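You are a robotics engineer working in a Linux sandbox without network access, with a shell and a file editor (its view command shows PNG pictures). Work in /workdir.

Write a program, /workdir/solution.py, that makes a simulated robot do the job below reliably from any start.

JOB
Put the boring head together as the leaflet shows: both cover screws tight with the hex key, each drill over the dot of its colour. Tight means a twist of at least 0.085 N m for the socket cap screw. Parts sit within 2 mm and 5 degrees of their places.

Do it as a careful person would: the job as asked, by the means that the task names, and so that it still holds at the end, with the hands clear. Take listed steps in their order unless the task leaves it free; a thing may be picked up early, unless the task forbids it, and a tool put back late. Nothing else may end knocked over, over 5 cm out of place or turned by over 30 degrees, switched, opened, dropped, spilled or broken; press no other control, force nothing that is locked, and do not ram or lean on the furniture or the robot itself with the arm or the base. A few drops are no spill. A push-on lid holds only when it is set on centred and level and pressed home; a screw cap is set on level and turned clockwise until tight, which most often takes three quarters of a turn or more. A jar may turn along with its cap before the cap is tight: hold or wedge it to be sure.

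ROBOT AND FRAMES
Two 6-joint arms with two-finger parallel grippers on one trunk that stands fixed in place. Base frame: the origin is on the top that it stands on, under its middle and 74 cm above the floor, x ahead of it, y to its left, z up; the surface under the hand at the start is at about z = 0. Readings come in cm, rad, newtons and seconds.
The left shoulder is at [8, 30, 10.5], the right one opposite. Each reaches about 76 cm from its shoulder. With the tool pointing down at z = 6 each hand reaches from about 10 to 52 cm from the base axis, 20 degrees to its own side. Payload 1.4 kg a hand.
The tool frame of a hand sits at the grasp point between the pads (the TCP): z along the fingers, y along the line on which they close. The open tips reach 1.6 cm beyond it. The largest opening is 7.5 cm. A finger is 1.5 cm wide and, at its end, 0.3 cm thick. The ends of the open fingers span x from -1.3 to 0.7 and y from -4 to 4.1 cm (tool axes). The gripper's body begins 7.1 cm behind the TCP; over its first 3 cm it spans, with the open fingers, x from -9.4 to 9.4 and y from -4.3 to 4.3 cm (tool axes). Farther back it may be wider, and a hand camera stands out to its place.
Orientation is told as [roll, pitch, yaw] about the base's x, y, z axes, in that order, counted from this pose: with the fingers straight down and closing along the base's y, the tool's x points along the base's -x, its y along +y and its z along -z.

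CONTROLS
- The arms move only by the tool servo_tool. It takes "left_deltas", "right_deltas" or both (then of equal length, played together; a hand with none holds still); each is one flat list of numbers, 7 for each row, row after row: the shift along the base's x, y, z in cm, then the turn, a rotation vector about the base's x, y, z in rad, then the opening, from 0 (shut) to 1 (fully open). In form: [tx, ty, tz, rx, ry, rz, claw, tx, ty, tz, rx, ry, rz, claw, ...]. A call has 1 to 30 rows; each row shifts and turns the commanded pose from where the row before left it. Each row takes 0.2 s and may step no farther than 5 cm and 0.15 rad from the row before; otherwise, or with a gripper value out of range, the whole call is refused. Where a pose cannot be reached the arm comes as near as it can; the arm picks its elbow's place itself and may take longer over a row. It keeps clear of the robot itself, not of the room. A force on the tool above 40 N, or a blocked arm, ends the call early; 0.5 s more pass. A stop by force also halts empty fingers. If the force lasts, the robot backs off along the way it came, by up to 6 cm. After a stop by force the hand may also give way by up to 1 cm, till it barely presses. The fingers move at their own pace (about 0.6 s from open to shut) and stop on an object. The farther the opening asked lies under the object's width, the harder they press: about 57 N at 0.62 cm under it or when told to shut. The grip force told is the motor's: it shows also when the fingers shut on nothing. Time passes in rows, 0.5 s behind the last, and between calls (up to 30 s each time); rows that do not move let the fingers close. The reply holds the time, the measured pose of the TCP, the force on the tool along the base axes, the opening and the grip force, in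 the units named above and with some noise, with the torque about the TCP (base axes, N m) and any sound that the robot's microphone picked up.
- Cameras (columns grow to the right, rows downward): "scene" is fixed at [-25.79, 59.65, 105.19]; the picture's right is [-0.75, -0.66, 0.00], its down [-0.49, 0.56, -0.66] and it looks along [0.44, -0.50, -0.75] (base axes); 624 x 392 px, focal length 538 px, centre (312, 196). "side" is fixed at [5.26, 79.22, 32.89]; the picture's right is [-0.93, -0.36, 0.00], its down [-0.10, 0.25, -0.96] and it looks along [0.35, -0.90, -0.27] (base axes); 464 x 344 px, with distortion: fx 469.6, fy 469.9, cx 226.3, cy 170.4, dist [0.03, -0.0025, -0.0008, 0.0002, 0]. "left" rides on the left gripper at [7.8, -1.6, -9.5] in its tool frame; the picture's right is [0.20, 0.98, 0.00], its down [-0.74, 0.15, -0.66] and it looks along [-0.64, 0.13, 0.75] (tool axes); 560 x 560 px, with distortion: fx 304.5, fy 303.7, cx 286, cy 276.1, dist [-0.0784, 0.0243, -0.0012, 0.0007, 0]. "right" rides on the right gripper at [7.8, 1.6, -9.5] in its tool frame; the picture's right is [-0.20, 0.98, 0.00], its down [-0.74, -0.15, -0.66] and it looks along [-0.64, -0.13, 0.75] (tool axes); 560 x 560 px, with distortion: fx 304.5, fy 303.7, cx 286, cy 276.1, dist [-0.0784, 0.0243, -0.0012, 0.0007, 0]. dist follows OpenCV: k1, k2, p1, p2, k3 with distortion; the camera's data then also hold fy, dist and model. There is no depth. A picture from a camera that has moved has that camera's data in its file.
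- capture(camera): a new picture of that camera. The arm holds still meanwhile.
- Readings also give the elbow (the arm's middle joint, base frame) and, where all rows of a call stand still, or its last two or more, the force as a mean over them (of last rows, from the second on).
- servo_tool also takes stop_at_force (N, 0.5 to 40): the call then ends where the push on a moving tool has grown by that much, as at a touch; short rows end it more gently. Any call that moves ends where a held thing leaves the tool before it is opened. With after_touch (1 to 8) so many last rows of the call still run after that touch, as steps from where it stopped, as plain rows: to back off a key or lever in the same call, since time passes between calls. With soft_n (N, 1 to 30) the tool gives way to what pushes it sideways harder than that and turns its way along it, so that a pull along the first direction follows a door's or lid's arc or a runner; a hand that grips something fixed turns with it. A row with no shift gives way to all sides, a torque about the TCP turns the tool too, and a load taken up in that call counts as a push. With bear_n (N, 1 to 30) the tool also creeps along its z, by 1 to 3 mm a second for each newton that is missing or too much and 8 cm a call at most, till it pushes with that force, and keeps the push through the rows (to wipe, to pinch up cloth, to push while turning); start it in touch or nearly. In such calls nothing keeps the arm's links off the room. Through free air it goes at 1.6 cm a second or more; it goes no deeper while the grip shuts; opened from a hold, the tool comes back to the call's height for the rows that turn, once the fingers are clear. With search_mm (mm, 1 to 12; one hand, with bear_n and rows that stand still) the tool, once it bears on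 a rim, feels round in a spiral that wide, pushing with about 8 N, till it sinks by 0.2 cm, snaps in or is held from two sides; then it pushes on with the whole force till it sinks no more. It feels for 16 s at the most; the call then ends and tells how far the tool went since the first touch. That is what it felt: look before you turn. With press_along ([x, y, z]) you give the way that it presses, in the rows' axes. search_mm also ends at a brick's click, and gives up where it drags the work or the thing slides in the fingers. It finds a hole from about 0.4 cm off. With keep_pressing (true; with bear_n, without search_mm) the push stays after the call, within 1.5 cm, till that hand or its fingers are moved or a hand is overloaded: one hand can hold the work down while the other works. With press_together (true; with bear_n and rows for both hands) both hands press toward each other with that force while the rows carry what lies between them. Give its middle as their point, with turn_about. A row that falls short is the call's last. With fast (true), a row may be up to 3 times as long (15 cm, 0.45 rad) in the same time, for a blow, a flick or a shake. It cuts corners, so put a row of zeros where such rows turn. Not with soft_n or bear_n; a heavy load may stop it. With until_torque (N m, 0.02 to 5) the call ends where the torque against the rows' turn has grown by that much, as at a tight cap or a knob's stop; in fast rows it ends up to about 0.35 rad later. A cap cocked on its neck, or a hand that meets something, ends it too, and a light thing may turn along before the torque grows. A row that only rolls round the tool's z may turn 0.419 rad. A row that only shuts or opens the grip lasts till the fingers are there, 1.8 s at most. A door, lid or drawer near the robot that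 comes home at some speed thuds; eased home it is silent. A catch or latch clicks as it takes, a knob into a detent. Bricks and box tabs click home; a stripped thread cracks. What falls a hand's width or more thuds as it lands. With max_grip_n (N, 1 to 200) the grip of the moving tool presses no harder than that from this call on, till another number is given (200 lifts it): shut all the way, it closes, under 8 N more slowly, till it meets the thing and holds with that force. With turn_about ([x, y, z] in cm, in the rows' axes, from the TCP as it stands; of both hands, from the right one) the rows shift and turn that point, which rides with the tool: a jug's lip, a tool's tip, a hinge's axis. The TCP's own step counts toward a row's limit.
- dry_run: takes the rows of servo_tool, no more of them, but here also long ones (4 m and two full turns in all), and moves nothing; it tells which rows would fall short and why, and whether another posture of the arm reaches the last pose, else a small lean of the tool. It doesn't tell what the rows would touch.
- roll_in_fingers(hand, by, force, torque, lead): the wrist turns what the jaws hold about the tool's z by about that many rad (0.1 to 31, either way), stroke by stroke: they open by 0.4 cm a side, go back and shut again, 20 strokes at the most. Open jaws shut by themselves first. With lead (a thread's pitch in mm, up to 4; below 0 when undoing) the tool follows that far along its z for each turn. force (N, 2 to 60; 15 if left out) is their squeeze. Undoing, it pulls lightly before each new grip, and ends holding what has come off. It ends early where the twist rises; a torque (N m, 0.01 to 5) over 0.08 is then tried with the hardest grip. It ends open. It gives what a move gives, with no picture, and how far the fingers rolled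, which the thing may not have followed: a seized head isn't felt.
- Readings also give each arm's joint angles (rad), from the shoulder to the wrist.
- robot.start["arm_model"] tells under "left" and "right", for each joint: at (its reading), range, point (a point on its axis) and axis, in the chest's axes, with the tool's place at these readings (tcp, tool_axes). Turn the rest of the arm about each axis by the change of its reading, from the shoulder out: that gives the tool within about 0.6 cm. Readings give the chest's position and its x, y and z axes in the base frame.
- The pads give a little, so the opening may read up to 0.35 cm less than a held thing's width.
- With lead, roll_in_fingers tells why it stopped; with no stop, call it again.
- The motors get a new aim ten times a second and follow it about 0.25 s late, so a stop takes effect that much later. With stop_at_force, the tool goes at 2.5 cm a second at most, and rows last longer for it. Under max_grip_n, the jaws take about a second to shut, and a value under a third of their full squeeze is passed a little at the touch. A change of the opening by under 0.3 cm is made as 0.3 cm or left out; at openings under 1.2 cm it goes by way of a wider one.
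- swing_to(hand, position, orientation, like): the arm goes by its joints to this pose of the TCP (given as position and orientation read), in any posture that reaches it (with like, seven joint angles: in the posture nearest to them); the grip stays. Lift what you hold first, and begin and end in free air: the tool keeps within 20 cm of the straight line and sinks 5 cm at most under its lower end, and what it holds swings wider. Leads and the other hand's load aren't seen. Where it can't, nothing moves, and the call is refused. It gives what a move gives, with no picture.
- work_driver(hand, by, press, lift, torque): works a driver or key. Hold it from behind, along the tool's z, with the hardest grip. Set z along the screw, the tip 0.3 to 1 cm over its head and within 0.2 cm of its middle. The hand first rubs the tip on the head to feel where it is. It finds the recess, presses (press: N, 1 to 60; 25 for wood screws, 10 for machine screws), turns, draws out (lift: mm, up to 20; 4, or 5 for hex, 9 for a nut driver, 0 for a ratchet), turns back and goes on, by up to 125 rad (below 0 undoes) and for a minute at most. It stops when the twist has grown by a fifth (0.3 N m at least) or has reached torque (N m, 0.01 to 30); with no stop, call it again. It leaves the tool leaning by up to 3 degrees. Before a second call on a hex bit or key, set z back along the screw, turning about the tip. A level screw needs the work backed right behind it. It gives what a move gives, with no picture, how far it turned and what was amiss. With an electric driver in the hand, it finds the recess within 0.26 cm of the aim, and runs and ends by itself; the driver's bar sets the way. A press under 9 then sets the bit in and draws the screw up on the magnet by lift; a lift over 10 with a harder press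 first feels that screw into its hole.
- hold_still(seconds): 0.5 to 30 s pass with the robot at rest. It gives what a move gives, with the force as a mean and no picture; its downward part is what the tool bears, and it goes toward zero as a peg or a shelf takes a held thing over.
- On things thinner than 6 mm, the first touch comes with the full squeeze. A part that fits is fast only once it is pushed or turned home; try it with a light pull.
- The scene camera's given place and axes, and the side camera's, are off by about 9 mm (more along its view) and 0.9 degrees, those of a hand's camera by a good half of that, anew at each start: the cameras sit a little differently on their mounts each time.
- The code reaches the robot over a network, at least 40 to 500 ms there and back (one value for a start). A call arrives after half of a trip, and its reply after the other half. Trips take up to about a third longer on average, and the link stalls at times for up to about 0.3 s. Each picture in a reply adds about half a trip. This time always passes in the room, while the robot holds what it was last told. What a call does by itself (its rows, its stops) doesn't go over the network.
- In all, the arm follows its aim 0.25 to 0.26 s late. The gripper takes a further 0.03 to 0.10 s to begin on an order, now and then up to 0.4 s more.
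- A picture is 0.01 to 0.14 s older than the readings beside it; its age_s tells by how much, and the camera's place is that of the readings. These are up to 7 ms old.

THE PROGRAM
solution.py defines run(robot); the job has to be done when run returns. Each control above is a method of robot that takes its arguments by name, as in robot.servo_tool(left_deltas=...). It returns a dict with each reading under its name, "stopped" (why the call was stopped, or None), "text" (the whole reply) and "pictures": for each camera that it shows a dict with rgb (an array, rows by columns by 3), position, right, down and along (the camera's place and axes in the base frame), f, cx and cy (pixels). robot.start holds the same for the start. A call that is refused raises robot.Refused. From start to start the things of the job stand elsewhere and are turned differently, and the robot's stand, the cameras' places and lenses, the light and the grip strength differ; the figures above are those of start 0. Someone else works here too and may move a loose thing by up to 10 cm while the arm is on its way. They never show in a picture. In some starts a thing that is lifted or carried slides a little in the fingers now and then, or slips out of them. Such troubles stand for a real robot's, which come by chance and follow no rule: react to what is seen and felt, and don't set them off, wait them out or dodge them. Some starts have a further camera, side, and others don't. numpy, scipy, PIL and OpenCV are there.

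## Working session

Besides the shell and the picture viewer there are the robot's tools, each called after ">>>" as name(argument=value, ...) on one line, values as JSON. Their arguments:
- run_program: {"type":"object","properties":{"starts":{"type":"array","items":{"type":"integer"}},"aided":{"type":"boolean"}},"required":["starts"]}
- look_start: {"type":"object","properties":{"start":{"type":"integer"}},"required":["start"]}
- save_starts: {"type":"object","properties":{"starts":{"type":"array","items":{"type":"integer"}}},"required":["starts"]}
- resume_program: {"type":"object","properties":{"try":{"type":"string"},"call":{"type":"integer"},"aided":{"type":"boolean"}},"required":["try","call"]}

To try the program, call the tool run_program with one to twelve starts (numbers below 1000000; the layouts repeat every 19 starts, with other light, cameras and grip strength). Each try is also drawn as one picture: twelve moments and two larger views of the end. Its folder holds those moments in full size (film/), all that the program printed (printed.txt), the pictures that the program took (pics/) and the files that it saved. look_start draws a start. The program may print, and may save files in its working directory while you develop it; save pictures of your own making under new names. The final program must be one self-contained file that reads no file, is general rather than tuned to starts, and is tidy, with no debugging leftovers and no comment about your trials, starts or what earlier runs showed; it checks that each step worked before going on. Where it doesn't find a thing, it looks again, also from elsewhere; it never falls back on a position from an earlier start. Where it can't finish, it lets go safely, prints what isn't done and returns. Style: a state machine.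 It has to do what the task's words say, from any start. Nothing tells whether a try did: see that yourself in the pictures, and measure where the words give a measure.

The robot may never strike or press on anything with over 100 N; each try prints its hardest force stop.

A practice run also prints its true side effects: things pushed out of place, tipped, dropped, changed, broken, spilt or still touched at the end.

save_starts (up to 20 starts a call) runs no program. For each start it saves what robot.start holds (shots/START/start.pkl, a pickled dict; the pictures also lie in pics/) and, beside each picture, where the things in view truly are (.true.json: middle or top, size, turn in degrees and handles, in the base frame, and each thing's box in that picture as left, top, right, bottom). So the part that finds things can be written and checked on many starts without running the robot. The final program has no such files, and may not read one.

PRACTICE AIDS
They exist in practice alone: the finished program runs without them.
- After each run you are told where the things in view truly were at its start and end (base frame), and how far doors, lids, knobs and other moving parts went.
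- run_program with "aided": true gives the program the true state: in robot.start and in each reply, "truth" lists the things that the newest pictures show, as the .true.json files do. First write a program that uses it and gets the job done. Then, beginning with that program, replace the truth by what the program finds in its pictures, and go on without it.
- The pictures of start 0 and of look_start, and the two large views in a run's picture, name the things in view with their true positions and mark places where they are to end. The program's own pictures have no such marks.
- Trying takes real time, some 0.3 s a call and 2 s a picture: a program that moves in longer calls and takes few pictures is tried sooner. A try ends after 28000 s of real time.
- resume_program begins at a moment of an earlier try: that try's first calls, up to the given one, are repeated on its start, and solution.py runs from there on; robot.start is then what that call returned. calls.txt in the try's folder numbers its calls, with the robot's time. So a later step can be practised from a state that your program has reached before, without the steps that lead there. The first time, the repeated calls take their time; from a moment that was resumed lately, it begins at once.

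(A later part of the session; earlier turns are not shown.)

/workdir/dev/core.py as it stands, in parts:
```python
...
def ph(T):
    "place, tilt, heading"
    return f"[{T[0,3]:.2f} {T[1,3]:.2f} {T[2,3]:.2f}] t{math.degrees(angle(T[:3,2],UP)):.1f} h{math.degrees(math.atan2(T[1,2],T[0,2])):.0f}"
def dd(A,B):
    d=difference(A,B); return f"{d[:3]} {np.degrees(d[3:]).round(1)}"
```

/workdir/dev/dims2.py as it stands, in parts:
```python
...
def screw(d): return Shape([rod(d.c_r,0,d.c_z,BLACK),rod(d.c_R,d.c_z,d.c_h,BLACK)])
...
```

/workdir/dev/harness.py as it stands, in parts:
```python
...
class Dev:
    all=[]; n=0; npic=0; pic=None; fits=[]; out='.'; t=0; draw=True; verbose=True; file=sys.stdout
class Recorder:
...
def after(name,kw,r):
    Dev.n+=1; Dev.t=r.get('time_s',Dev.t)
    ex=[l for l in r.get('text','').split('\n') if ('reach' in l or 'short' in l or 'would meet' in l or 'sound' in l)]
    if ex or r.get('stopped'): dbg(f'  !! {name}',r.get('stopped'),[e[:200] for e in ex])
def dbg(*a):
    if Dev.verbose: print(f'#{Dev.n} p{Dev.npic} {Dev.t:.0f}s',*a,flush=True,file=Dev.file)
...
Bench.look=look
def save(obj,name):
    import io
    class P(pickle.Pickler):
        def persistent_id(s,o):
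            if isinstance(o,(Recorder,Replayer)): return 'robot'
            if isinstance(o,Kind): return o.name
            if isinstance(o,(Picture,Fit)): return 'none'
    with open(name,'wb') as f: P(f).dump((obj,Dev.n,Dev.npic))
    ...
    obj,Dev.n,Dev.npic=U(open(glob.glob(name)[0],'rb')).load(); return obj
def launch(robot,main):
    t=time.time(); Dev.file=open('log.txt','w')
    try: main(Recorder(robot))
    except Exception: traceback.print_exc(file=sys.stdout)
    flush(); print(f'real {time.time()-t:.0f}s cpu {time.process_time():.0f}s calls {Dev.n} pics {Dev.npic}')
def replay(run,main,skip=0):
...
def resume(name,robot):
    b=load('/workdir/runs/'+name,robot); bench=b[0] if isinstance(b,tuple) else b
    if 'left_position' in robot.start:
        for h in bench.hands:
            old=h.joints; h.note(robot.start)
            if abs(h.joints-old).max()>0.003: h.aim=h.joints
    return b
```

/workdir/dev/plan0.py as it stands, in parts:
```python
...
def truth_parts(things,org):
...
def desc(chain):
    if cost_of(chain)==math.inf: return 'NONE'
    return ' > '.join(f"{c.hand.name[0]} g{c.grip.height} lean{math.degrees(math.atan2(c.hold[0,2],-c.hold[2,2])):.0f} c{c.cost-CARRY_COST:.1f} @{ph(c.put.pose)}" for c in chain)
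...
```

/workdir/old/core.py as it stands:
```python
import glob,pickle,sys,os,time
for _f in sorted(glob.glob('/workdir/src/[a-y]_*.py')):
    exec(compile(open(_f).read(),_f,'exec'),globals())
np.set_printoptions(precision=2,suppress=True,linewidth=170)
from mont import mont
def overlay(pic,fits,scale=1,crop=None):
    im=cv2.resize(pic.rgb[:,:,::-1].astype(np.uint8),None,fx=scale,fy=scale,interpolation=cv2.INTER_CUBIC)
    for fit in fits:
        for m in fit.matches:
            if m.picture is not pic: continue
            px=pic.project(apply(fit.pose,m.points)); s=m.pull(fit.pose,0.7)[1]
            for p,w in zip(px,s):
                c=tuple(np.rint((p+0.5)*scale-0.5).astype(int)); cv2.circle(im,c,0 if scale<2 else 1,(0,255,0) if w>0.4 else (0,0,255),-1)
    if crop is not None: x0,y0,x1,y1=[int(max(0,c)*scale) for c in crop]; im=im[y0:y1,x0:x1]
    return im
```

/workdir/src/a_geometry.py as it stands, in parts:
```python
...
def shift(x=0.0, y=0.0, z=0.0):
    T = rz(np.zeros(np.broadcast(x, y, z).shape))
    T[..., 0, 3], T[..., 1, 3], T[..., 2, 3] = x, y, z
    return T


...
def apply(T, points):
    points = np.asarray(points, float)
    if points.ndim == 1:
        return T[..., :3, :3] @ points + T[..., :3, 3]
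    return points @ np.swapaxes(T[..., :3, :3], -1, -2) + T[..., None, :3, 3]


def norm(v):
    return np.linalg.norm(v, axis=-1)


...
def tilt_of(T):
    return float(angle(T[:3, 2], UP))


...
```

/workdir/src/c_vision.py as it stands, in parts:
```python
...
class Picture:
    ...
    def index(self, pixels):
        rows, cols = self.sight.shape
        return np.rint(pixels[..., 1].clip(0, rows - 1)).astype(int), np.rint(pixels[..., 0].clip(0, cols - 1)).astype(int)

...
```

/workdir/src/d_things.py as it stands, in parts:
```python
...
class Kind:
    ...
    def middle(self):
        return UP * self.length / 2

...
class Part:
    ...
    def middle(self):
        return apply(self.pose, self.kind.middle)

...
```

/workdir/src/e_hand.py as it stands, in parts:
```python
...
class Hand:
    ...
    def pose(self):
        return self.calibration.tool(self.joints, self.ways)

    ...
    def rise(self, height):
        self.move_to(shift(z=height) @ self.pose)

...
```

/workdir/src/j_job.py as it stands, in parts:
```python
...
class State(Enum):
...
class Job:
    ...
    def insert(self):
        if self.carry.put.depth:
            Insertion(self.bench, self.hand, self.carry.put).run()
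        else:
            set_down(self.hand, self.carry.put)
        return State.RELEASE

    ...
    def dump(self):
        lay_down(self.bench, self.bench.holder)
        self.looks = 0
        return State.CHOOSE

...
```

```bash
cd /workdir/dev && python - <<'E'
p='harness.py'; s=open(p).read()
a=s.index("def save(obj,name):"); b=s.index("def launch(")
s=s[:a]+'''def _ids():
    d={}
    for k in KINDS:
        d[k.name]=k
        for n in ('places','sockets','grips'):
            for i,o in enumerate(getattr(k,n)): d[f'{k.name}.{n}.{i}']=o
    return d
def save(obj,name):
    ids={id(o):k for k,o in _ids().items()}
    class P(pickle.Pickler):
        def persistent_id(s,o):
            if isinstance(o,(Recorder,Replayer)): return 'robot'
            if id(o) in ids: return ids[id(o)]
            if isinstance(o,Fit): return 'none'
        def reducer_override(s,o):
            if isinstance(o,Picture): return (object.__new__,(Picture,),{k:(v.astype(np.float16) if k=='sight' else v) for k,v in o.__dict__.items() if k not in ('rgb','likelihood')})
            return NotImplemented
    import gzip
    with gzip.open(name,'wb',1) as f: P(f).dump((obj,Dev.n,Dev.npic))
def load(name,robot):
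    import gzip
    ids=_ids()
    class U(pickle.Unpickler):
        def persistent_load(s,i): return robot if i=='robot' else None if i=='none' else ids[i]
    obj,Dev.n,Dev.npic=U(gzip.open(glob.glob(name)[0],'rb')).load(); return obj
'''+s[b:]
s=s.replace("b=load('/workdir/runs/'+name,robot); bench=b[0] if isinstance(b,tuple) else b","b=load('/workdir/runs/'+name,robot); bench=b.bench")
s=s.replace("    Dev.n+=1; Dev.t=r.get('time_s',Dev.t)\n","    Dev.n+=1; Dev.t=r.get('time_s',Dev.t)\n    if name=='capture': Dev.truth=r.get('truth')\n")
s=s.replace("all=[]; n=0;","truth=None; org=None; all=[]; n=0;")
s=s.replace("print(f'real {time.time()-t:.0f}s cpu {time.process_time():.0f}s calls {Dev.n} pics {Dev.npic}')","import resource; print(f'real {time.time()-t:.0f}s cpu {time.process_time():.0f}s calls {Dev.n} pics {Dev.npic} mem {resource.getrusage(0).ru_maxrss//1024}')")
open(p,'w').write(s)
E
cat > e4.py <<'E'
from harness import *
from plan0 import desc, truth_parts
def rd(h):
    r=h.reply; return f"F{np.array(r[h.name+'_wrist_force'])} T{np.array(r[h.name+'_torque'])} w{h.width:.2f}"
def held(h): return ph(h.pose@h.held.pose)
def org(b):
    k=SHOULDERS['left']@inv(b.hands[0].calibration.shoulder); return (32.5 if k[0,3]<35 else 37.5, 5*round(k[1,3]/5))
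def truths(b):
    t=Dev.truth
    if not t: return []
    if isinstance(t,dict): t=t.get('things',t)
    return truth_parts([x for x in t if 'centre' in x and 'yaw' in x and 'tilt' in x],org(b))
def err(b,kind,T):
    m=apply(T,kind.middle); c=[p for p in truths(b) if p.kind is kind]
    if not c: return '(no truth)'
    p=min(c,key=lambda p:norm(p.middle-m))
    return f'(err {m-p.middle} true t{math.degrees(tilt_of(p.pose)):.0f})' if norm(p.middle-m)<2 else '(FALSE?)'
def pm(p): return f"{p.kind.name}{p.middle.round(1)}t{math.degrees(tilt_of(p.pose)):.0f}"+('*' if p.place else '')
def hook(obj,name):
    def deco(f):
        o=getattr(obj,name); setattr(obj,name,lambda *a,**k: f(o,*a,**k))
    return deco
@hook(core,'find_held')
def _(o,b,h,p):
    old=h.held.pose; ok=o(b,h,p); f,g=Dev.all[-2:]; k=shift(z=h.grip.height)
    dbg('  held',ok,f'firm s{f.support:.2f} n{f.count} slid s{g.support:.2f}',dd(h.held.pose@k,old@k),held(h),err(b,h.held.kind,h.pose@h.held.pose)); return ok
@hook(Hand,'move_to')
def _(o,h,T,**k):
    o(h,T,**k)
    if k.get('touching') and h.held: dbg('    touch',(T@h.held.pose)[:3,3],held(h),rd(h))
@hook(Driver,'turn')
def _(o,d,*a,**k):
    s=o(d,*a,**k); dbg('    turned',bool(s),held(d.hand),f'top {d.top:.2f} c{d.centre} spin {d.spin:.2f}',rd(d.hand)) if k or a[1]<d.top else 0
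    return s
@hook(Bench,'take_stock')
def _(o,b,p,*a):
    old={q:q.place for q in b.parts}; o(b,p,*a)
    s=''.join(f' +{pm(q)}{err(b,q.kind,q.pose)}' for q in b.parts if q not in old)+''.join(f' -{pm(q)}' for q in old if q not in b.parts)
    s+=''.join(f' ={pm(q)}{err(b,q.kind,q.pose)}' for q in old if q in b.parts and old[q] is not q.place)
    if s or not p.trusted: dbg('  stock',s if p.trusted else 'untrusted')
@hook(Job,'begin')
def _(o,j,part,chain,drives=False):
    dbg('PLAN',j.step,'|',pm(part) if not j.bench.holder else 'held '+part.kind.name,desc(chain)); return o(j,part,chain,drives)
def watch(name):
    @hook(Job,name)
    def _(o,j):
        if name=='choose': os.makedirs(Dev.out+'/s',exist_ok=True); save(j,f'{Dev.out}/s/{Dev.n}.pkl')
        elif name not in ('stroke','bring','insert'): dbg(name.upper())
        try: return o(j)
        except Trouble as t: dbg('TROUBLE',name,t); raise
for _s in State:
    if _s is not State.DONE: watch(_s.name.lower())
def quick():
    @hook(Job,'stroke')
    def _(o,j):
        j.driver.screw.tight=True; j.hand.rise(1.5); return State.CHOOSE
def go(j,state=State.CHOOSE):
    j.locate=lambda: state; j.run()
E
cat > ../solution.py <<'E'
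import sys; sys.path.insert(0,'/workdir/dev')
from e4 import *
quick()
def run(robot): launch(robot,lambda r: Job(r).run())
E
df -h /workdir | tail -1; du -sh /workdir/runs; nproc; free -m
```

```text
/dev/vda        252G  2.1G   80G   3% /
610M	/workdir/runs
2
               total        used        free      shared  buff/cache   available
Mem:            3984         322        3573          13         309        3662
Swap:              0           0           0
```

>>> run_program(starts=[1,2,4,5], aided=true)

```text
start 1: the program ran to its end; ended at 1969 s after 1763 calls; force stops 0; side effects: none; picture: runs/028_start1/film.png
truly, at the start (base frame, cm): geared spindle middle [49.2, 26.2, 3.5], turned 23.0 degrees; red dowel drill middle [39.5, -18.0, 4.1], turned -90.0 degrees; geared spindle middle [49.0, 34.8, 3.5], turned -94.0 degrees; black dowel drill middle [39.5, -22.4, 4.1], turned -90.0 degrees; geared spindle middle [43.6, 32.2, 3.5], turned 45.0 degrees; red dowel drill middle [34.5, -26.8, 4.1], turned -90.0 degrees; geared spindle middle [25.4, 25.1, 3.5], turned -30.0 degrees; black dowel drill middle [34.5, -18.0, 4.1], turned -90.0 degrees; geared spindle middle [41.2, 40.4, 3.5], turned -74.0 degrees; red dowel drill middle [39.5, -26.8, 4.1], turned -90.0 degrees; geared spindle middle [21.7, 1.5, 3.5], turned 57.0 degrees; black dowel drill middle [34.5, -22.4, 4.1], turned -90.0 degrees; gear cover plate middle [48.3, 5.0, 2.2], turned -89.0 degrees; brass index pin middle [51.0, -18.6, 3.4], turned -84.0 degrees; socket cap screw middle [24.1, 33.0, 1.3], turned 137.0 degrees; socket cap screw middle [32.9, -12.8, 1.3], turned 125.0 degrees
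truly, at the end (base frame, cm): geared spindle middle [37.9, 0.1, 4.7], turned -40.0 degrees; red dowel drill middle [24.5, 16.5, 3.8], turned -87.0 degrees; geared spindle middle [38.0, 6.5, 4.7], turned -176.0 degrees; black dowel drill middle [39.6, -22.4, 4.1], turned -90.0 degrees; geared spindle middle [37.9, 3.3, 4.7], turned -29.0 degrees; red dowel drill middle [34.6, -26.8, 4.1], turned -90.0 degrees; geared spindle middle [38.1, 12.9, 4.7], turned 146.0 degrees; black dowel drill middle [34.6, -18.0, 4.1], turned -90.0 degrees; geared spindle middle [38.0, 9.7, 4.7], turned 179.0 degrees; red dowel drill middle [39.6, -26.8, 4.1], turned -90.0 degrees; geared spindle middle [37.8, -3.1, 4.7], turned 40.0 degrees; black dowel drill middle [34.6, -22.4, 4.1], turned -90.0 degrees; gear cover plate middle [38.0, 4.9, 4.5], turned -91.0 degrees; brass index pin middle [51.1, -18.6, 3.4], turned -84.0 degrees; socket cap screw middle [37.8, -6.3, 5.0], turned 149.0 degrees; socket cap screw middle [38.1, 16.1, 5.0], turned 164.0 degrees
Setback: the spindle is not as it was.
Setback: there is no way to take a key to its place.
Setback: the red drill does not go in.
Setback: the red drill does not go in.
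Setback: the red drill does not go in.
Setback: the red drill does not go in.
Setback: the red drill does not go in.
Setback: the red drill does not go in.
Setback: the red drill does not go in.
Setback: the red drill does not go in.
Setback: the red drill does not go in.
Setback: the red drill does not go in.
Not done: put a red drill into its place at y = 8.0 cm in the head.
Not done: put a black drill into its place at y = 4.8 cm in the head.
Not done: put a red drill into its place at y = 1.6 cm in the head.
Not done: put a black drill into its place at y = -1.6 cm in the head.
Not done: put a red drill into its place at y = -4.8 cm in the head.
Not done: put a black drill into its place at y = -8.0 cm in the head.
Not done: put a index pin into its place at y = -14.4 cm in the head.
Not done: put the key back into its block.
real 4864s cpu 133s calls 1763 pics 287 mem 336

start 2: the program ran to its end; ended at 2502 s after 2315 calls; force stops 0; side effects: none; picture: runs/028_start2/film.png
truly, at the start (base frame, cm): geared spindle middle [45.8, 36.6, 3.5], turned -171.0 degrees; red dowel drill middle [39.5, -18.0, 4.1], turned -90.0 degrees; geared spindle middle [46.4, 20.8, 3.5], turned 102.0 degrees; black dowel drill middle [39.5, -22.4, 4.1], turned -90.0 degrees; geared spindle middle [52.2, 29.6, 3.5], turned 167.0 degrees; red dowel drill middle [34.5, -26.8, 4.1], turned -90.0 degrees; geared spindle middle [38.9, 41.6, 3.5], turned 27.0 degrees; black dowel drill middle [34.5, -18.0, 4.1], turned -90.0 degrees; geared spindle middle [22.1, 2.7, 3.5], turned -29.0 degrees; red dowel drill middle [39.5, -26.8, 4.1], turned -90.0 degrees; geared spindle middle [26.3, 16.2, 3.5], turned -18.0 degrees; black dowel drill middle [34.5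, -22.4, 4.1], turned -90.0 degrees; gear cover plate middle [48.3, 5.0, 2.2], turned -89.0 degrees; brass index pin middle [26.4, 20.4, 3.4], turned -5.0 degrees; socket cap screw middle [49.3, -16.3, 1.3], turned -6.0 degrees; socket cap screw middle [24.2, 29.3, 1.3], turned 88.0 degrees
truly, at the end (base frame, cm): geared spindle middle [38.4, 9.5, 4.7], turned 88.0 degrees; red dowel drill middle [29.6, 16.4, 3.8], turned -47.0 degrees; geared spindle middle [38.3, 3.1, 4.7], turned 40.0 degrees; black dowel drill middle [39.7, -22.5, 4.1], turned -90.0 degrees; geared spindle middle [38.3, 6.3, 4.7], turned 115.0 degrees; red dowel drill middle [34.7, -26.9, 4.1], turned -90.0 degrees; geared spindle middle [38.4, 12.7, 4.7], turned 78.0 degrees; black dowel drill middle [34.7, -18.1, 4.1], turned -90.0 degrees; geared spindle middle [38.3, -3.3, 4.7], turned -8.0 degrees; red dowel drill middle [39.7, -26.9, 4.1], turned -90.0 degrees; geared spindle middle [38.3, -0.1, 4.7], turned -59.0 degrees; black dowel drill middle [34.7, -22.5, 4.1], turned -90.0 degrees; gear cover plate middle [38.3, 4.7, 4.5], turned -90.0 degrees; brass index pin middle [26.7, 20.3, 3.4], turned -5.0 degrees; socket cap screw middle [38.4, 15.9, 5.0], turned 93.0 degrees; socket cap screw middle [38.2, -6.5, 5.1], turned -136.0 degrees
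Setback: the spindle is not as it was.
Setback: the spindle is not as it was.
Setback: the screw is not as it was.
Setback: the screw is not as it was.
Setback: the red drill does not go in.
Setback: the red drill does not go in.
Setback: the red drill does not go in.
Setback: the red drill does not go in.
Setback: the red drill does not go in.
Setback: the red drill does not go in.
Setback: the red drill does not go in.
Setback: the red drill does not go in.
Setback: the red drill does not go in.
Setback: the red drill does not go in.
Setback: the red drill does not go in.
Not done: put a red drill into its place at y = 8.0 cm in the head.
Not done: put a black drill into its place at y = 4.8 cm in the head.
Not done: put a red drill into its place at y = 1.6 cm in the head.
Not done: put a black drill into its place at y = -1.6 cm in the head.
Not done: put a red drill into its place at y = -4.8 cm in the head.
Not done: put a black drill into its place at y = -8.0 cm in the head.
Not done: put a index pin into its place at y = -14.4 cm in the head.
real 6901s cpu 130s calls 2315 pics 282 mem 377

start 4: the program ran to its end; ended at 2082 s after 1725 calls; force stops 0; side effects: none; picture: runs/028_start4/film.png
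truly, at the start (base frame, cm): geared spindle middle [46.0, 6.4, 3.5], turned 138.0 degrees; red dowel drill middle [34.5, -33.0, 4.1], turned -90.0 degrees; geared spindle middle [38.8, 6.1, 3.5], turned -88.0 degrees; black dowel drill middle [34.5, -37.4, 4.1], turned -90.0 degrees; geared spindle middle [44.8, 20.7, 3.5], turned -167.0 degrees; red dowel drill middle [29.5, -41.8, 4.1], turned -90.0 degrees; geared spindle middle [17.5, 3.9, 3.5], turned -92.0 degrees; black dowel drill middle [29.5, -33.0, 4.1], turned -90.0 degrees; geared spindle middle [17.5, -8.0, 3.5], turned -64.0 degrees; red dowel drill middle [34.5, -41.8, 4.1], turned -90.0 degrees; geared spindle middle [26.2, 24.8, 3.5], turned -92.0 degrees; black dowel drill middle [29.5, -37.4, 4.1], turned -90.0 degrees; gear cover plate middle [43.3, -10.0, 2.2], turned -89.0 degrees; brass index pin middle [30.5, -29.2, 3.4], turned -68.0 degrees; socket cap screw middle [23.9, 13.5, 1.3], turned 133.0 degrees; socket cap screw middle [25.7, -4.0, 1.3], turned -70.0 degrees
truly, at the end (base frame, cm): geared spindle middle [32.8, -8.0, 4.7], turned 101.0 degrees; red dowel drill middle [19.7, 1.6, 3.8], turned -72.0 degrees; geared spindle middle [32.8, -14.4, 4.7], turned -58.0 degrees; black dowel drill middle [34.6, -37.3, 4.1], turned -90.0 degrees; geared spindle middle [32.9, -4.8, 4.7], turned 126.0 degrees; red dowel drill middle [29.6, -41.7, 4.1], turned -90.0 degrees; geared spindle middle [32.8, -11.2, 4.7], turned -124.0 degrees; black dowel drill middle [29.6, -32.9, 4.1], turned -90.0 degrees; geared spindle middle [32.8, -17.6, 4.7], turned -100.0 degrees; red dowel drill middle [34.6, -41.7, 4.1], turned -90.0 degrees; geared spindle middle [32.9, -1.6, 4.7], turned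 -143.0 degrees; black dowel drill middle [29.6, -37.3, 4.1], turned -90.0 degrees; gear cover plate middle [32.8, -9.6, 4.5], turned -90.0 degrees; brass index pin middle [30.6, -29.1, 3.4], turned -68.0 degrees; socket cap screw middle [32.8, -20.8, 5.0], turned 146.0 degrees; socket cap screw middle [32.9, 1.6, 5.0], turned 144.0 degrees
Setback: the screw is not as it was.
Setback: the screw does not go in.
Setback: the screw is not as it was.
Setback: the red drill does not go in.
Setback: the red drill does not go in.
Setback: the red drill does not go in.
Setback: the red drill does not go in.
Setback: the red drill does not go in.
Setback: the red drill does not go in.
Setback: the red drill does not go in.
Setback: the red drill does not go in.
Setback: the red drill does not go in.
Not done: put a red drill into its place at y = 8.0 cm in the head.
Not done: put a black drill into its place at y = 4.8 cm in the head.
Not done: put a red drill into its place at y = 1.6 cm in the head.
Not done: put a black drill into its place at y = -1.6 cm in the head.
Not done: put a red drill into its place at y = -4.8 cm in the head.
Not done: put a black drill into its place at y = -8.0 cm in the head.
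Not done: put a index pin into its place at y = -14.4 cm in the head.
real 5683s cpu 105s calls 1725 pics 226 mem 341

start 5: the program ran to its end; ended at 386 s after 308 calls; force stops 0; side effects: none; picture: runs/028_start5/film.png
truly, at the start (base frame, cm): geared spindle middle [44.1, 31.1, 3.5], turned -156.0 degrees; red dowel drill middle [39.5, -23.0, 4.1], turned -90.0 degrees; geared spindle middle [51.6, 27.8, 3.5], turned -2.0 degrees; black dowel drill middle [39.5, -27.4, 4.1], turned -90.0 degrees; geared spindle middle [51.7, 19.6, 3.5], turned 179.0 degrees; red dowel drill middle [34.5, -31.8, 4.1], turned -90.0 degrees; geared spindle middle [23.7, 18.2, 3.5], turned 54.0 degrees; black dowel drill middle [34.5, -23.0, 4.1], turned -90.0 degrees; geared spindle middle [27.4, 26.3, 3.5], turned -143.0 degrees; red dowel drill middle [39.5, -31.8, 4.1], turned -90.0 degrees; geared spindle middle [30.3, -12.0, 3.5], turned 171.0 degrees; black dowel drill middle [34.5, -27.4, 4.1], turned -90.0 degrees; gear cover plate middle [48.3, 0.0, 2.2], turned -89.0 degrees; brass index pin middle [31.4, -17.6, 3.4], turned -171.0 degrees; socket cap screw middle [27.4, -1.7, 1.3], turned -145.0 degrees; socket cap screw middle [34.8, -19.0, 1.3], turned -131.0 degrees
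truly, at the end (base frame, cm): geared spindle middle [37.5, 4.8, 4.7], turned 112.0 degrees; red dowel drill middle [39.5, -23.0, 4.1], turned -90.0 degrees; geared spindle middle [37.5, 1.6, 4.7], turned -75.0 degrees; black dowel drill middle [39.5, -27.4, 4.1], turned -90.0 degrees; geared spindle middle [42.3, 9.5, 2.2], turned 4.0 degrees; red dowel drill middle [34.5, -31.8, 4.1], turned -90.0 degrees; geared spindle middle [37.5, -4.8, 4.7], turned 10.0 degrees; black dowel drill middle [34.5, -23.0, 4.1], turned -90.0 degrees; geared spindle middle [37.5, -1.6, 4.7], turned 147.0 degrees; red dowel drill middle [39.5, -31.8, 4.1], turned -90.0 degrees; geared spindle middle [37.5, -8.0, 4.7], turned 168.0 degrees; black dowel drill middle [34.5, -27.4, 4.1], turned -90.0 degrees; gear cover plate middle [48.3, 0.0, 2.2], turned -89.0 degrees; brass index pin middle [31.4, -17.6, 3.4], turned -171.0 degrees; socket cap screw middle [27.4, -1.7, 1.3], turned -145.0 degrees; yellow t-handle hex key middle [48.0, -27.0, 5.6], turned -90.0 degrees
Setback: the spindle is not as it was.
Setback: the spindle slipped out of the left hand.
Setback: the spindle is not as it was.
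Setback: there is no way to take a spindle to its place.
Setback: there is no way to take a spindle to its place.
Setback: there is no way to take a spindle to its place.
Setback: there is no way to take a spindle to its place.
Setback: there is no way to take a spindle to its place.
Setback: there is no way to take a spindle to its place.
Setback: there is no way to take a spindle to its place.
Setback: there is no way to take a spindle to its place.
Setback: there is no way to take a spindle to its place.
Setback: there is no way to take a spindle to its place.
Setback: there is no way to take a spindle to its place.
Setback: there is no way to take a spindle to its place.
Setback: there is no way to take a spindle to its place.
Setback: there is no way to take a spindle to its place.
Not done: put a spindle into its place at y = 8.0 cm in the head.
Not done: put a cover into its place at y = 0.0 cm in the head.
Not done: put a screw into its place at y = -11.2 cm in the head.
Not done: put a screw into its place at y = 11.2 cm in the head.
Not done: tighten the screw at y = -11.2 cm in the head.
Not done: tighten the screw at y = 11.2 cm in the head.
Not done: put a red drill into its place at y = 8.0 cm in the head.
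Not done: put a black drill into its place at y = 4.8 cm in the head.
Not done: put a red drill into its place at y = 1.6 cm in the head.
Not done: put a black drill into its place at y = -1.6 cm in the head.
Not done: put a red drill into its place at y = -4.8 cm in the head.
Not done: put a black drill into its place at y = -8.0 cm in the head.
Not done: put a index pin into its place at y = -14.4 cm in the head.
real 651s cpu 62s calls 308 pics 84 mem 338
```

```bash
cd /workdir && grep -v "touch" runs/028_start1/log.txt | cut -c1-230 | head -120
```

```text
#0 p0 0s LOCATE
#1 p0 2s SEARCH
#5 p1 7s   stock  +spindle[ 3.7 35.4  3.5]t0(err [-0.03 -0.04 -0.02] true t0) +spindle[-12.1  20.1   3.5]t0(err [ 0.    0.04 -0.01] true t0) +spindle[ 6.1 27.2  3.5]t1(err [-0.04 -0.01 -0.01] true t0) +spindle[11.4 29.8  3.5]t0(er
#5 p1 7s SEARCH
#9 p2 16s   stock  +red drill[ -3.  -31.8   4. ]t0(err [-0.02  0.01 -0.05] true t0) +red drill[  2.  -31.8   4. ]t0(err [-0.01  0.01 -0.05] true t0) +black drill[ -3. -23.   4.]t0(err [-0.03 -0.01 -0.05] true t0) +black drill[ -3.
#9 p2 16s SEARCH
#12 p3 20s   stock  +red drill[  2. -23.   4.]t0(err [-0.03  0.02 -0.06] true t0) +black drill[ 8.  -5.7  1.4]t91(FALSE?)
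#12 p3 20s SEARCH
#16 p4 29s   stock  +spindle[11.7 21.2  3.5]t0(err [-0.04  0.01 -0.02] true t0)
#16 p4 29s SEARCH
#19 p5 33s   stock  +spindle[-15.7  -4.2   2.6]t2(err [ 0.07 -0.74 -0.91] true t0)
#19 p5 33s SEARCH
#22 p6 38s SEARCH
#26 p7 46s   stock  +red drill[  1.9 -31.8   4.1]t1(err [-0.05  0.04 -0.05] true t0) -red drill[  2.  -31.8   4. ]t0
#26 p7 46s SEARCH
#29 p8 49s   stock  +index pin[ 13.6 -23.6   3.3]t0(err [ 0.05  0.   -0.05] true t0)
#29 p8 49s SEARCH
#32 p9 53s   stock  +spindle[-15.8  -3.5   3.5]t1(err [ 0.   -0.   -0.01] true t0) +key[ 10.4 -27.    5.6]t1(no truth) -spindle[-15.7  -4.2   2.6]t2
#32 p9 53s PLAN put a spindle into its place at y = -8.0 cm in the head | spindle[-15.8  -3.5   3.5]t1 r g3.9 lean-15 c0.2 @[0.00 -8.00 2.08] t0.0 h0
#32 p9 53s TAKE
#43 p12 65s   held True firm s0.66 n140 slid s0.67 [-0.05 -0.01 -0.05] [-0.1  0.2  0. ] [-15.85 -3.56 4.04] t1.6 h54 (err [-0.   -0.    0.03] true t0)
#45 p13 67s   held True firm s0.66 n137 slid s0.66 [-0.   -0.01 -0.02] [-0.2  0.3  0.1] [0.04 -8.49 5.98] t0.8 h113 (err [ 0.02  0.04 -0.03] true t1)
#48 p14 70s   held True firm s0.62 n137 slid s0.62 [ 0.01  0.   -0.  ] [-0.2  0.2  0.1] [-0.05 -7.86 3.48] t0.2 h-22 (err [ 0.06  0.04 -0.04] true t2)
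#56 p15 77s   held True firm s0.59 n140 slid s0.59 [ 0.   -0.   -0.01] [ 0.   0.1 -0. ] [0.13 -7.72 3.51] t0.2 h-106 (err [ 0.03 -0.03 -0.01] true t2)
#60 p15 82s RELEASE
#63 p16 84s   stock  =spindle[-0.  -8.   4.7]t1*(err [-0.01 -0.03 -0.02] true t0)
#63 p16 84s PLAN put a spindle into its place at y = -4.8 cm in the head | spindle[-12.1  20.1   3.5]t0 l g3.9 lean-15 c0.2 @[0.00 -4.80 2.08] t0.0 h0
#63 p16 84s TAKE
#68 p17 95s   stock  +spindle[-9.4 14.3  2.4]t103(err [-0.05  0.08  0.16] true t104) +screw[-13.8  27.8   1.8]t40(err [-0.45 -0.19  0.5 ] true t80) -spindle[-12.1  20.1   3.5]t0 -screw[-13.3  27.9   1.8]t40
#68 p17 95s TROUBLE take the spindle is not as it was
#68 p17 95s RECOVER
#70 p18 97s   stock  +screw[ 2.2 35.3  1.3]t80(FALSE?) +screw[ 7.7 11.8  1.3]t80(FALSE?)
#70 p18 97s PLAN put a spindle into its place at y = -4.8 cm in the head | spindle[11.7 21.2  3.5]t1 l g3.9 lean-15 c0.2 @[0.00 -4.80 2.08] t0.0 h0
#70 p18 97s TAKE
#74 p19 104s   stock  -screw[ 7.7 11.8  1.3]t80
#81 p21 110s   held True firm s0.66 n148 slid s0.67 [-0.01  0.   -0.02] [ 0.5  0.1 -0.1] [11.55 21.19 4.01] t1.5 h17 (err [ 0.01  0.01 -0.01] true t1)
#84 p22 115s   held True firm s0.56 n147 slid s0.69 [ 0.12 -0.    0.25] [-0.1  0.4  0. ] [-0.13 -4.67 5.41] t0.9 h-85 (err [-0.02  0.08 -0.01] true t1)
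#86 p23 116s   held True firm s0.64 n153 slid s0.64 [-0. -0.  0.] [-0.1 -0.   0. ] [-0.13 -4.86 3.57] t0.4 h-94 (err [-0.03  0.02  0.06] true t1)
#94 p24 124s   held True firm s0.66 n150 slid s0.65 [ 0. -0.  0.] [-0.1  0.   0. ] [0.09 -4.89 3.50] t0.2 h128 (err [-0.01  0.12 -0.01] true t2)
#100 p24 130s RELEASE
#103 p25 133s   stock  -black drill[ 8.  -5.7  1.4]t91 =spindle[-0.  -4.8  4.7]t1*(err [-0.01  0.03  0.01] true t0)
#103 p25 133s PLAN put a spindle into its place at y = -1.6 cm in the head | spindle[ 6.1 27.2  3.5]t0 l g3.9 lean-15 c0.2 @[0.00 -1.60 2.08] t0.0 h0
#103 p25 133s TAKE
#107 p26 140s   stock  -screw[ 2.2 35.3  1.3]t80
#114 p28 147s   held True firm s0.62 n148 slid s0.63 [-0.04 -0.   -0.03] [ 0.5  0.1 -0.1] [5.99 27.23 4.09] t1.6 h28 (err [ 0.05  0.06 -0.03] true t1)
#117 p29 151s   held True firm s0.65 n148 slid s0.66 [ 0.01  0.01 -0.01] [ 0.2  0.4 -0. ] [0.07 -1.36 5.65] t0.7 h-83 (err [-0.02  0.01  0.04] true t1)
#120 p30 154s   held True firm s0.61 n150 slid s0.61 [ 0.   -0.   -0.01] [-0.   0.3  0. ] [0.13 -1.57 3.55] t0.6 h-74 (err [ 0.04  0.01 -0.07] true t1)
#128 p30 162s RELEASE
#131 p31 165s   stock  =spindle[-0.  -1.6  4.7]t1*(err [-0.02  0.02 -0.01] true t0)
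#131 p31 165s PLAN put a spindle into its place at y = 1.6 cm in the head | spindle[11.5 29.8  3.5]t0 l g3.9 lean-15 c0.2 @[0.00 1.60 2.08] t0.0 h0
#131 p31 165s TAKE
#143 p34 179s   held True firm s0.68 n149 slid s0.68 [-0.03  0.   -0.01] [-0.2  0.1  0.1] [11.57 29.74 4.37] t0.8 h10 (err [ 0.01 -0.05  0.05] true t0)
#146 p35 184s   held True firm s0.65 n148 slid s0.65 [ 0. -0. -0.] [-0.   0.3  0. ] [0.14 1.64 5.80] t0.5 h-52 (err [-0.05  0.02 -0.02] true t1)
#148 p36 185s   held True firm s0.61 n154 slid s0.61 [-0.  0. -0.] [-0.1  0.2  0. ] [0.12 1.60 3.72] t0.4 h-125 (err [0.01 0.08 0.01] true t1)
#155 p36 193s RELEASE
#158 p37 195s   stock  =spindle[-0.   1.6  4.7]t1*(err [-0.02  0.03  0.01] true t0)
#158 p37 195s PLAN put a spindle into its place at y = 4.8 cm in the head | spindle[ 3.7 35.3  3.5]t1 l g3.9 lean-7 c0.1 @[0.00 4.80 2.08] t0.0 h0
#158 p37 195s TAKE
#169 p40 209s   held True firm s0.67 n141 slid s0.68 [-0.02 -0.01  0.  ] [ 0.4  0.2 -0.1] [3.68 35.26 4.14] t0.9 h85 (err [-0.02  0.   -0.08] true t1)
#172 p41 215s   held True firm s0.71 n121 slid s0.72 [-0.01 -0.   -0.01] [ 0.   0.6 -0. ] [0.02 4.80 5.94] t0.5 h-90 (err [0.02 0.08 0.13] true t0)
#174 p42 216s   held True firm s0.71 n137 slid s0.72 [-0.  0.  0.] [-0.   0.4  0. ] [0.05 4.83 3.54] t0.7 h-110 (err [-0.06  0.1   0.13] true t1)
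#182 p43 224s   held True firm s0.71 n131 slid s0.72 [0. 0. 0.] [-0.   0.2  0. ] [0.12 4.79 3.39] t0.2 h158 (err [0.01 0.1  0.08] true t2)
#192 p44 234s   held True firm s0.72 n133 slid s0.47 [-0.  0.  0.] [-0.1  0.1  0. ] [-0.02 4.69 3.39] t0.2 h152 (err [-0.02  0.09  0.07] true t2)
#198 p44 241s RELEASE
#201 p45 243s   stock  =spindle[-0.   4.8  4.7]t1*(err [-0.01  0.02 -0.  ] true t0)
#201 p45 243s PLAN put a spindle into its place at y = 8.0 cm in the head | spindle[-9.4 14.3  2.4]t103 l g3.9 lean75 c1.5 @[-14.29 11.21 1.30] t44.7 h45 > l g3.9 lean-30 c0.5 @[0.00 8.00 2.08] t0.0 h0
#201 p45 243s TAKE
#205 p46 249s   stock  +black drill[ 7.6 10.3  1.4]t91(FALSE?)
#212 p48 256s   held True firm s0.64 n77 slid s0.66 [ 0.   -0.01  0.02] [0.1 0.1 0.2] [-7.88 12.43 6.44] t102.4 h126 (err [-0.08  0.17  0.09] true t103)
#214 p49 260s   held True firm s0.68 n80 slid s0.71 [-0.   -0.    0.02] [ 0.1 -0.1  0.2] [-14.28 10.98 4.95] t46.1 h45 (err [0.03 0.   0.24] true t47)
#217 p50 262s   held True firm s0.60 n81 slid s0.65 [-0.01  0.01  0.01] [ 0.1 -0.3  0.3] [-14.25 11.08 1.82] t44.8 h43 (err [-0.03  0.03  0.16] true t45)
#218 p50 264s RELEASE
#221 p51 266s   stock  +screw[-13.5  28.    1.3]t80(err [-0.05  0.05  0.03] true t80) -screw[-13.8  27.8   1.8]t40 -black drill[ 7.4 10.3  1.4]t92
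#221 p51 266s PLAN put a spindle into its place at y = 8.0 cm in the head | spindle[-13.   12.6   3.1]t44 l g3.9 lean-30 c0.5 @[0.00 8.00 2.08] t0.0 h0
#221 p51 266s TAKE
#233 p54 281s   held True firm s0.69 n147 slid s0.70 [ 0.03 -0.    0.01] [ 0.   0.1 -0. ] [-13.99 11.22 4.65] t44.8 h49 (err [-0.    0.    0.08] true t43)
#236 p55 286s   held True firm s0.73 n139 slid s0.73 [ 0.01 -0.   -0.  ] [-0.   0.2  0. ] [0.04 8.08 5.71] t0.2 h85 (err [-0.06 -0.01 -0.01] true t2)
#238 p56 288s   held True firm s0.66 n141 slid s0.67 [ 0.    0.   -0.01] [ 0.1  0.  -0. ] [-0.07 7.99 3.47] t0.3 h-25 (err [-0.06 -0.01 -0.04] true t2)
#246 p57 295s   held True firm s0.67 n142 slid s0.67 [ 0.01  0.   -0.  ] [ 0.   0.2 -0. ] [0.17 7.97 3.51] t0.4 h-144 (err [-0.05  0.06 -0.  ] true t3)
#254 p58 304s   held True firm s0.68 n142 slid s0.69 [ 0. -0. -0.] [ 0.1  0.1 -0.1] [-0.10 7.98 3.34] t0.2 h-12 (err [-0.1  -0.02  0.03] true t2)
#260 p58 310s RELEASE
#263 p59 313s   stock  =spindle[-0.   8.   4.7]t1*(err [-0.02  0.01 -0.01] true t0)
#263 p59 313s PLAN put a cover into its place at y = 0.0 cm in the head | cover[10.8  0.   2.2]t0 l g0.45 lean-22 c0.5 @[0.00 0.00 4.10] t0.0 h0
#263 p59 313s TAKE
#274 p62 325s   held True firm s0.78 n348 slid s0.78 [0.05 0.02 0.03] [-0.1  0.2 -0.2] [10.51 0.11 5.52] t1.0 h-9 (err [ 0.01 -0.09  0.02] true t0)
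#277 p63 328s   held True firm s0.78 n347 slid s0.78 [ 0.01 -0.   -0.  ] [-0.1  0.   0. ] [0.09 0.05 7.87] t0.4 h-43 (err [-0.01 -0.05 -0.03] true t0)
#279 p64 330s   held True firm s0.78 n344 slid s0.79 [ 0.01 -0.   -0.01] [ 0. -0.  0.] [-0.01 0.01 7.61] t0.2 h136 (err [-0.01  0.01  0.01] true t0)
#285 p64 337s RELEASE
#288 p65 339s   stock  =cover[-0.   0.   4.4]t0*(err [-0.03  0.   -0.05] true t0)
#288 p65 339s PLAN put a screw into its place at y = -11.2 cm in the head | screw[-13.5  28.    1.3]t80 l g1.7 lean-60 c3.4 @[0.00 -11.20 4.00] t0.0 h0
#288 p65 339s TAKE
#299 p68 354s   held True firm s0.80 n47 slid s0.82 [ 0.   -0.    0.01] [ 0.1 -0.1 -0.2] [-14.39 27.52 4.18] t80.6 h14 (err [ 0.05  0.05 -0.26] true t81)
#301 p69 359s   held True firm s0.75 n46 slid s0.80 [0.03 0.01 0.02] [ 0.  -0.  -0.1] [-0.10 -11.06 7.72] t0.5 h-21 (err [ 0.11 -0.06  0.  ] true t1)
#303 p70 360s   held True firm s0.76 n46 slid s0.83 [-0.03  0.   -0.01] [ 0.1 -0.1 -0.2] [0.05 -11.15 5.19] t0.3 h119 (err [ 0.15 -0.04  0.08] true t1)
#307 p70 365s RELEASE
#310 p71 367s   stock  =screw[  0.  -11.2   5.1]t3*(err [ 0.01 -0.02  0.07] true t0)
#310 p71 367s PLAN put a screw into its place at y = 11.2 cm in the head | screw[ -4.7 -17.8   1.3]t80 r g1.7 lean75 c1.4 @[-12.03 -19.50 1.16] t80.2 h180 > l g1.7 lean-60 c2.9 @[0.00 11.20 4.00] t0.0 h0
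#310 p71 367s TAKE
#321 p74 387s   held True firm s0.76 n18 slid s0.80 [-0.02 -0.   -0.01] [0.  0.2 0. ] [-4.34 -16.99 4.52] t79.5 h-111 (err [ 0.01  0.01 -0.01] true t79)
#323 p75 391s   held True firm s0.81 n18 slid s0.84 [-0.01  0.   -0.01] [-0.   0.3 -0.1] [-12.05 -19.42 4.83] t79.5 h-180 (err [-0.02 -0.02  0.01] true t80)
#325 p76 392s   held True firm s0.78 n19 slid s0.80 [-0. -0. -0.] [0.  0.2 0. ] [-12.05 -19.55 1.61] t80.2 h-180 (err [-0.02 -0.05 -0.03] true t81)
#326 p76 394s RELEASE
#329 p77 396s PLAN put a screw into its place at y = 11.2 cm in the head | screw[-13.1 -19.6   1.3]t80 l g1.7 lean-60 c2.9 @[0.00 11.20 4.00] t0.0 h0
#329 p77 396s TAKE
#343 p80 417s   held True firm s0.68 n43 slid s0.81 [ 0.08 -0.01  0.07] [ 0.2 -4.6 -0.2] [-12.01 -19.69 3.95] t75.7 h-180 (err [-0.06  0.01 -0.  ] true t80)
#345 p81 423s   held True firm s0.78 n40 slid s0.80 [ 0. -0. -0.] [ 0.  0. -0.] [0.11 11.18 7.67] t0.7 h-98 (err [ 0.11 -0.04  0.06] true t5)
#347 p82 424s   held True firm s0.80 n40 slid s0.80 [-0.  0. -0.] [ 0.   0.  -0.1] [-0.05 11.12 5.27] t0.1 h13 (err [ 0.05 -0.08  0.05] true t5)
#352 p82 430s RELEASE
#355 p83 432s   stock  =screw[ 0.  11.2  5. ]t0*(err [-0.3   0.1   0.05] true t0)
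#355 p83 432s SEARCH
#359 p84 446s PLAN tighten the screw at y = -11.2 cm in the head | key[ 10.5 -27.    5.6]t1 r g8.2 lean-11 c1.0 @[0.00 -11.20 4.00] t0.0 h0
#359 p84 446s TAKE
#372 p87 460s   held True firm s0.68 n165 slid s0.69 [0.12 0.01 0.07] [ 0.4 -1.  -0.6] [10.76 -26.97 6.79] t2.0 h-135 (no truth)
#372 p87 460s APPROACH
#375 p88 463s   held True firm s0.74 n164 slid s0.73 [ 0.01 -0.01 -0.01] [0.  0.  0.2] [-0.28 -11.06 8.04] t0.2 h-40 (no truth)
#381 p88 469s PLAN tighten the screw at y = 11.2 cm in the head | held key r g8.2 lean-10 c0.1 @[-10.00 1.00 0.90] t0.0 h0 > l g8.2 lean-11 c0.1 @[0.00 11.20 4.00] t0.0 h0
#383 p89 472s   held True firm s0.73 n158 slid s0.74 [ 0.   -0.   -0.01] [-0.1  0.   0.2] [-9.76 0.91 6.41] t0.2 h74 (no truth)
#386 p90 474s   held True firm s0.73 n167 slid s0.75 [ 0.01 -0.   -0.01] [-0.   0.   0.2] [-10.33 0.85 2.52] t0.3 h92 (no truth)
#391 p90 480s RELEASE
#394 p91 483s PLAN tighten the screw at y = 11.2 cm in the head | key[-10.    1.2   5.4]t3 l g8.2 lean-11 c0.1 @[0.00 11.20 4.00] t0.0 h0
```

```bash
cd /workdir && sed -n '/^#343 /,/^#470 /p' runs/028_start1/log.txt | cut -c1-200 | grep -v "^#3[6-7]" | head -90
```

```text
#343 p80 417s   held True firm s0.68 n43 slid s0.81 [ 0.08 -0.01  0.07] [ 0.2 -4.6 -0.2] [-12.01 -19.69 3.95] t75.7 h-180 (err [-0.06  0.01 -0.  ] true t80)
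#345 p81 423s   held True firm s0.78 n40 slid s0.80 [ 0. -0. -0.] [ 0.  0. -0.] [0.11 11.18 7.67] t0.7 h-98 (err [ 0.11 -0.04  0.06] true t5)
#347 p82 424s   held True firm s0.80 n40 slid s0.80 [-0.  0. -0.] [ 0.   0.  -0.1] [-0.05 11.12 5.27] t0.1 h13 (err [ 0.05 -0.08  0.05] true t5)
#350 p82 428s     touch [ 0.  11.2  4.2] [0.07 11.19 4.27] t0.5 h146 F[ 0.1 -1.2  3. ] T[ 0.04 -0.01  0.  ] w0.86
#351 p82 429s     touch [ 0.07 11.19  3.4 ] [0.32 11.10 3.95] t1.2 h150 F[-10.4   4.5  12.9] T[0.13 0.14 0.06] w0.86
#352 p82 430s     touch [ 0.32 11.1   3.8 ] [0.33 11.07 4.00] t0.8 h141 F[-11.3   3.5   7.3] T[0.05 0.11 0.08] w0.86
#352 p82 430s RELEASE
#355 p83 432s   stock  =screw[ 0.  11.2  5. ]t0*(err [-0.3   0.1   0.05] true t0)
#355 p83 432s SEARCH
#359 p84 446s PLAN tighten the screw at y = -11.2 cm in the head | key[ 10.5 -27.    5.6]t1 r g8.2 lean-11 c1.0 @[0.00 -11.20 4.00] t0.0 h0
#359 p84 446s TAKE
#381 p88 469s PLAN tighten the screw at y = 11.2 cm in the head | held key r g8.2 lean-10 c0.1 @[-10.00 1.00 0.90] t0.0 h0 > l g8.2 lean-11 c0.1 @[0.00 11.20 4.00] t0.0 h0
#383 p89 472s   held True firm s0.73 n158 slid s0.74 [ 0.   -0.   -0.01] [-0.1  0.   0.2] [-9.76 0.91 6.41] t0.2 h74 (no truth)
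#386 p90 474s   held True firm s0.73 n167 slid s0.75 [ 0.01 -0.   -0.01] [-0.   0.   0.2] [-10.33 0.85 2.52] t0.3 h92 (no truth)
#389 p90 478s     touch [-10.    1.    1.4] [-10.02 1.15 1.71] t0.1 h-158 F[-0.6 -1.1 -0.3] T[-0.05  0.06 -0.06] w1.25
#390 p90 479s     touch [-10.02   1.15   0.51] [-9.97 1.22 0.92] t0.1 h177 F[2.2 3.5 7.6] T[-0.01  0.09  0.06] w1.25
#391 p90 480s     touch [-9.97  1.22  0.77] [-9.99 1.23 0.99] t0.1 h169 F[-4.9 -7.4 -1.2] T[-0.01  0.03 -0.06] w1.25
#391 p90 480s RELEASE
#394 p91 483s PLAN tighten the screw at y = 11.2 cm in the head | key[-10.    1.2   5.4]t3 l g8.2 lean-11 c0.1 @[0.00 11.20 4.00] t0.0 h0
#394 p91 483s TAKE
#406 p94 503s   held True firm s0.66 n161 slid s0.72 [-0.03  0.02 -0.02] [0.  0.5 0.1] [-9.86 0.95 6.29] t1.6 h46 (no truth)
#406 p94 503s APPROACH
#408 p95 509s   held True firm s0.69 n156 slid s0.72 [-0.03 -0.   -0.01] [ 0.  -0.3  0.1] [0.15 11.32 8.29] t0.2 h-71 (no truth)
#412 p95 513s     touch [ 0.3  11.2   5.23] [0.17 11.26 5.72] t0.7 h170 F[-1.3  0.1 10.6] T[ 0.13 -0.03  0.02] w1.25
#414 p95 515s PLAN put a red drill into its place at y = 8.0 cm in the head | held key l g8.2 lean-11 c0.2 @[-10.00 1.00 0.90] t0.0 h0 > r g8.2 lean-11 c1.2 @[10.50 -27.00 1.10] t0.0 h0
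#416 p96 521s   held True firm s0.70 n159 slid s0.74 [-0.04  0.01 -0.02] [-0.2 -1.1 -0.1] [-9.88 1.08 6.62] t0.9 h71 (no truth)
#419 p97 523s   held True firm s0.74 n140 slid s0.75 [-0.01 -0.   -0.  ] [-0.1 -0.2  0. ] [-10.10 0.79 2.67] t0.7 h99 (no truth)
#422 p97 527s     touch [-10.    1.    1.4] [-10.10 0.95 1.71] t0.2 h3 F[ 2.  -1.1 12.6] T[-0.02  0.12 -0.06] w1.25
#423 p97 528s     touch [-10.1    0.95   0.51] [-10.22 0.98 1.41] t0.2 h149 F[-1.   1.3 25.2] T[-0.05  0.04 -0.07] w1.25
#424 p97 529s     touch [-10.22   0.98   0.3 ] [-10.33 1.02 1.18] t0.3 h-174 F[-0.9  0.6 25.8] T[-0.07 -0.01 -0.05] w1.25
#425 p97 530s     touch [-10.33   1.02   0.3 ] [-10.32 0.97 1.20] t0.5 h171 F[ 0.3  0.6 25.3] T[-0.11  0.04 -0.08] w1.25
#426 p97 531s     touch [-10.36   1.07   0.3 ] [-10.28 0.86 1.13] t0.9 h150 F[-0.9  0.7 24.8] T[-0.05 -0.02 -0.05] w1.25
#427 p97 532s     touch [-10.34   0.79   0.3 ] [-10.21 0.60 1.15] t1.2 h141 F[-1.4  1.1 23.3] T[-0.04 -0.02 -0.07] w1.25
#428 p97 532s     touch [-10.12   0.57   0.3 ] [-9.84 -0.06 1.17] t2.0 h130 F[-2.1 -0.1 22. ] T[ 0.12 -0.01 -0.05] w1.25
#429 p97 534s     touch [-9.85  0.04  0.3 ] [-9.75 -0.51 0.36] t1.0 h94 F[-1.7  2.6  0.7] T[-0.12  0.02 -0.01] w1.25
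#430 p97 534s     touch [-9.75 -0.51  0.21] [-9.91 -0.70 0.31] t0.4 h51 F[-3.8  3.6  2.7] T[-0.08  0.02 -0.06] w1.25
#430 p97 534s RELEASE
#433 p98 537s PLAN put a red drill into its place at y = 8.0 cm in the head | red drill[  2. -23.   4.]t0 r g4.4 lean-30 c0.8 @[0.00 8.00 4.85] t0.0 h0
#433 p98 537s TAKE
#446 p101 556s   held True firm s0.71 n87 slid s0.72 [-0.03 -0.   -0.01] [ 0.2 -0.7 -0.1] [2.17 -22.96 4.82] t1.0 h176 (err [0.02 0.05 0.07] true t0)
#449 p102 560s   held True firm s0.66 n88 slid s0.66 [-0.   -0.01  0.01] [ 0.2 -0.3 -0.1] [-0.19 7.95 8.70] t0.7 h-164 (err [-0.23  0.04  0.15] true t1)
#451 p103 562s   held True firm s0.66 n86 slid s0.70 [ 0.01 -0.    0.01] [-0.1 -0.   0. ] [-0.34 8.06 7.65] t0.2 h13 (err [-0.23  0.07 -0.  ] true t2)
#454 p103 565s     touch [-0.    8.    6.55] [0.04 8.12 6.34] t0.6 h37 F[4.7 7.5 3.3] T[0.   0.06 0.01] w0.63
#455 p103 567s     touch [0.04 8.12 5.14] [0.06 8.14 5.34] t0.2 h12 F[6.7 7.8 6.7] T[-0.08  0.06  0.01] w0.63
#456 p103 568s     touch [0.06 8.14 4.25] [0.02 8.16 5.11] t0.5 h-118 F[ 0.5  1.4 13.9] T[-0.19  0.11  0.  ] w0.63
#457 p103 568s     touch [0.02 8.16 4.25] [0.02 8.17 5.10] t0.5 h-118 F[ 1.5  1.6 13.5] T[-0.15  0.1  -0.03] w0.66
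#458 p103 569s     touch [-0.02  8.26  4.25] [-0.01 8.23 5.09] t0.4 h-117 F[-5.4 -7.7  8.3] T[-0.1   0.11  0.04] w0.66
#459 p103 570s     touch [-0.07  8.15  4.25] [-0.03 8.24 5.09] t0.5 h-118 F[ 1.3  0.2 13.9] T[-0.13  0.14  0.07] w0.66
#460 p103 571s     touch [0.07 8.22 4.25] [0.02 8.23 5.09] t0.4 h-117 F[-6.4 -9.1  8.6] T[0.01 0.07 0.03] w0.66
#461 p103 572s     touch [0.01 8.33 4.25] [-0.01 8.24 5.08] t0.4 h-117 F[-4.  -5.6 11.6] T[-0.11  0.11  0.08] w0.66
#462 p103 573s     touch [-0.01  8.24  7.55] [-0.01 8.26 7.64] t0.1 h-66 F[-5.9 -9.  -4.2] T[ 0.06 -0.07 -0.01] w0.66
#465 p103 576s     touch [-0.    8.    6.55] [-0.10 8.04 7.16] t0.4 h-118 F[ 1.8  1.5 10.6] T[-0.15  0.16  0.03] w0.66
#467 p104 577s   held True firm s0.68 n93 slid s0.72 [ 0.    0.01 -0.  ] [-0.   0.1  0. ] [0.10 8.08 7.57] t0.0 h-34 (err [-0.2   0.08  0.02] true t2)
#468 p104 579s     touch [0.06 8.08 6.55] [0.01 8.09 6.38] t0.2 h67 F[7.3 8.  3. ] T[-0.01  0.06  0.02] w0.66
#469 p104 580s     touch [0.01 8.09 5.18] [0.05 8.12 5.36] t0.1 h-134 F[5.1 6.3 5.8] T[-0.11  0.07 -0.02] w0.66
#470 p104 581s     touch [0.05 8.12 4.25] [0.08 8.10 5.13] t0.8 h-128 F[ 1.8  2.  14.5] T[-0.2   0.15  0.02] w0.66
```

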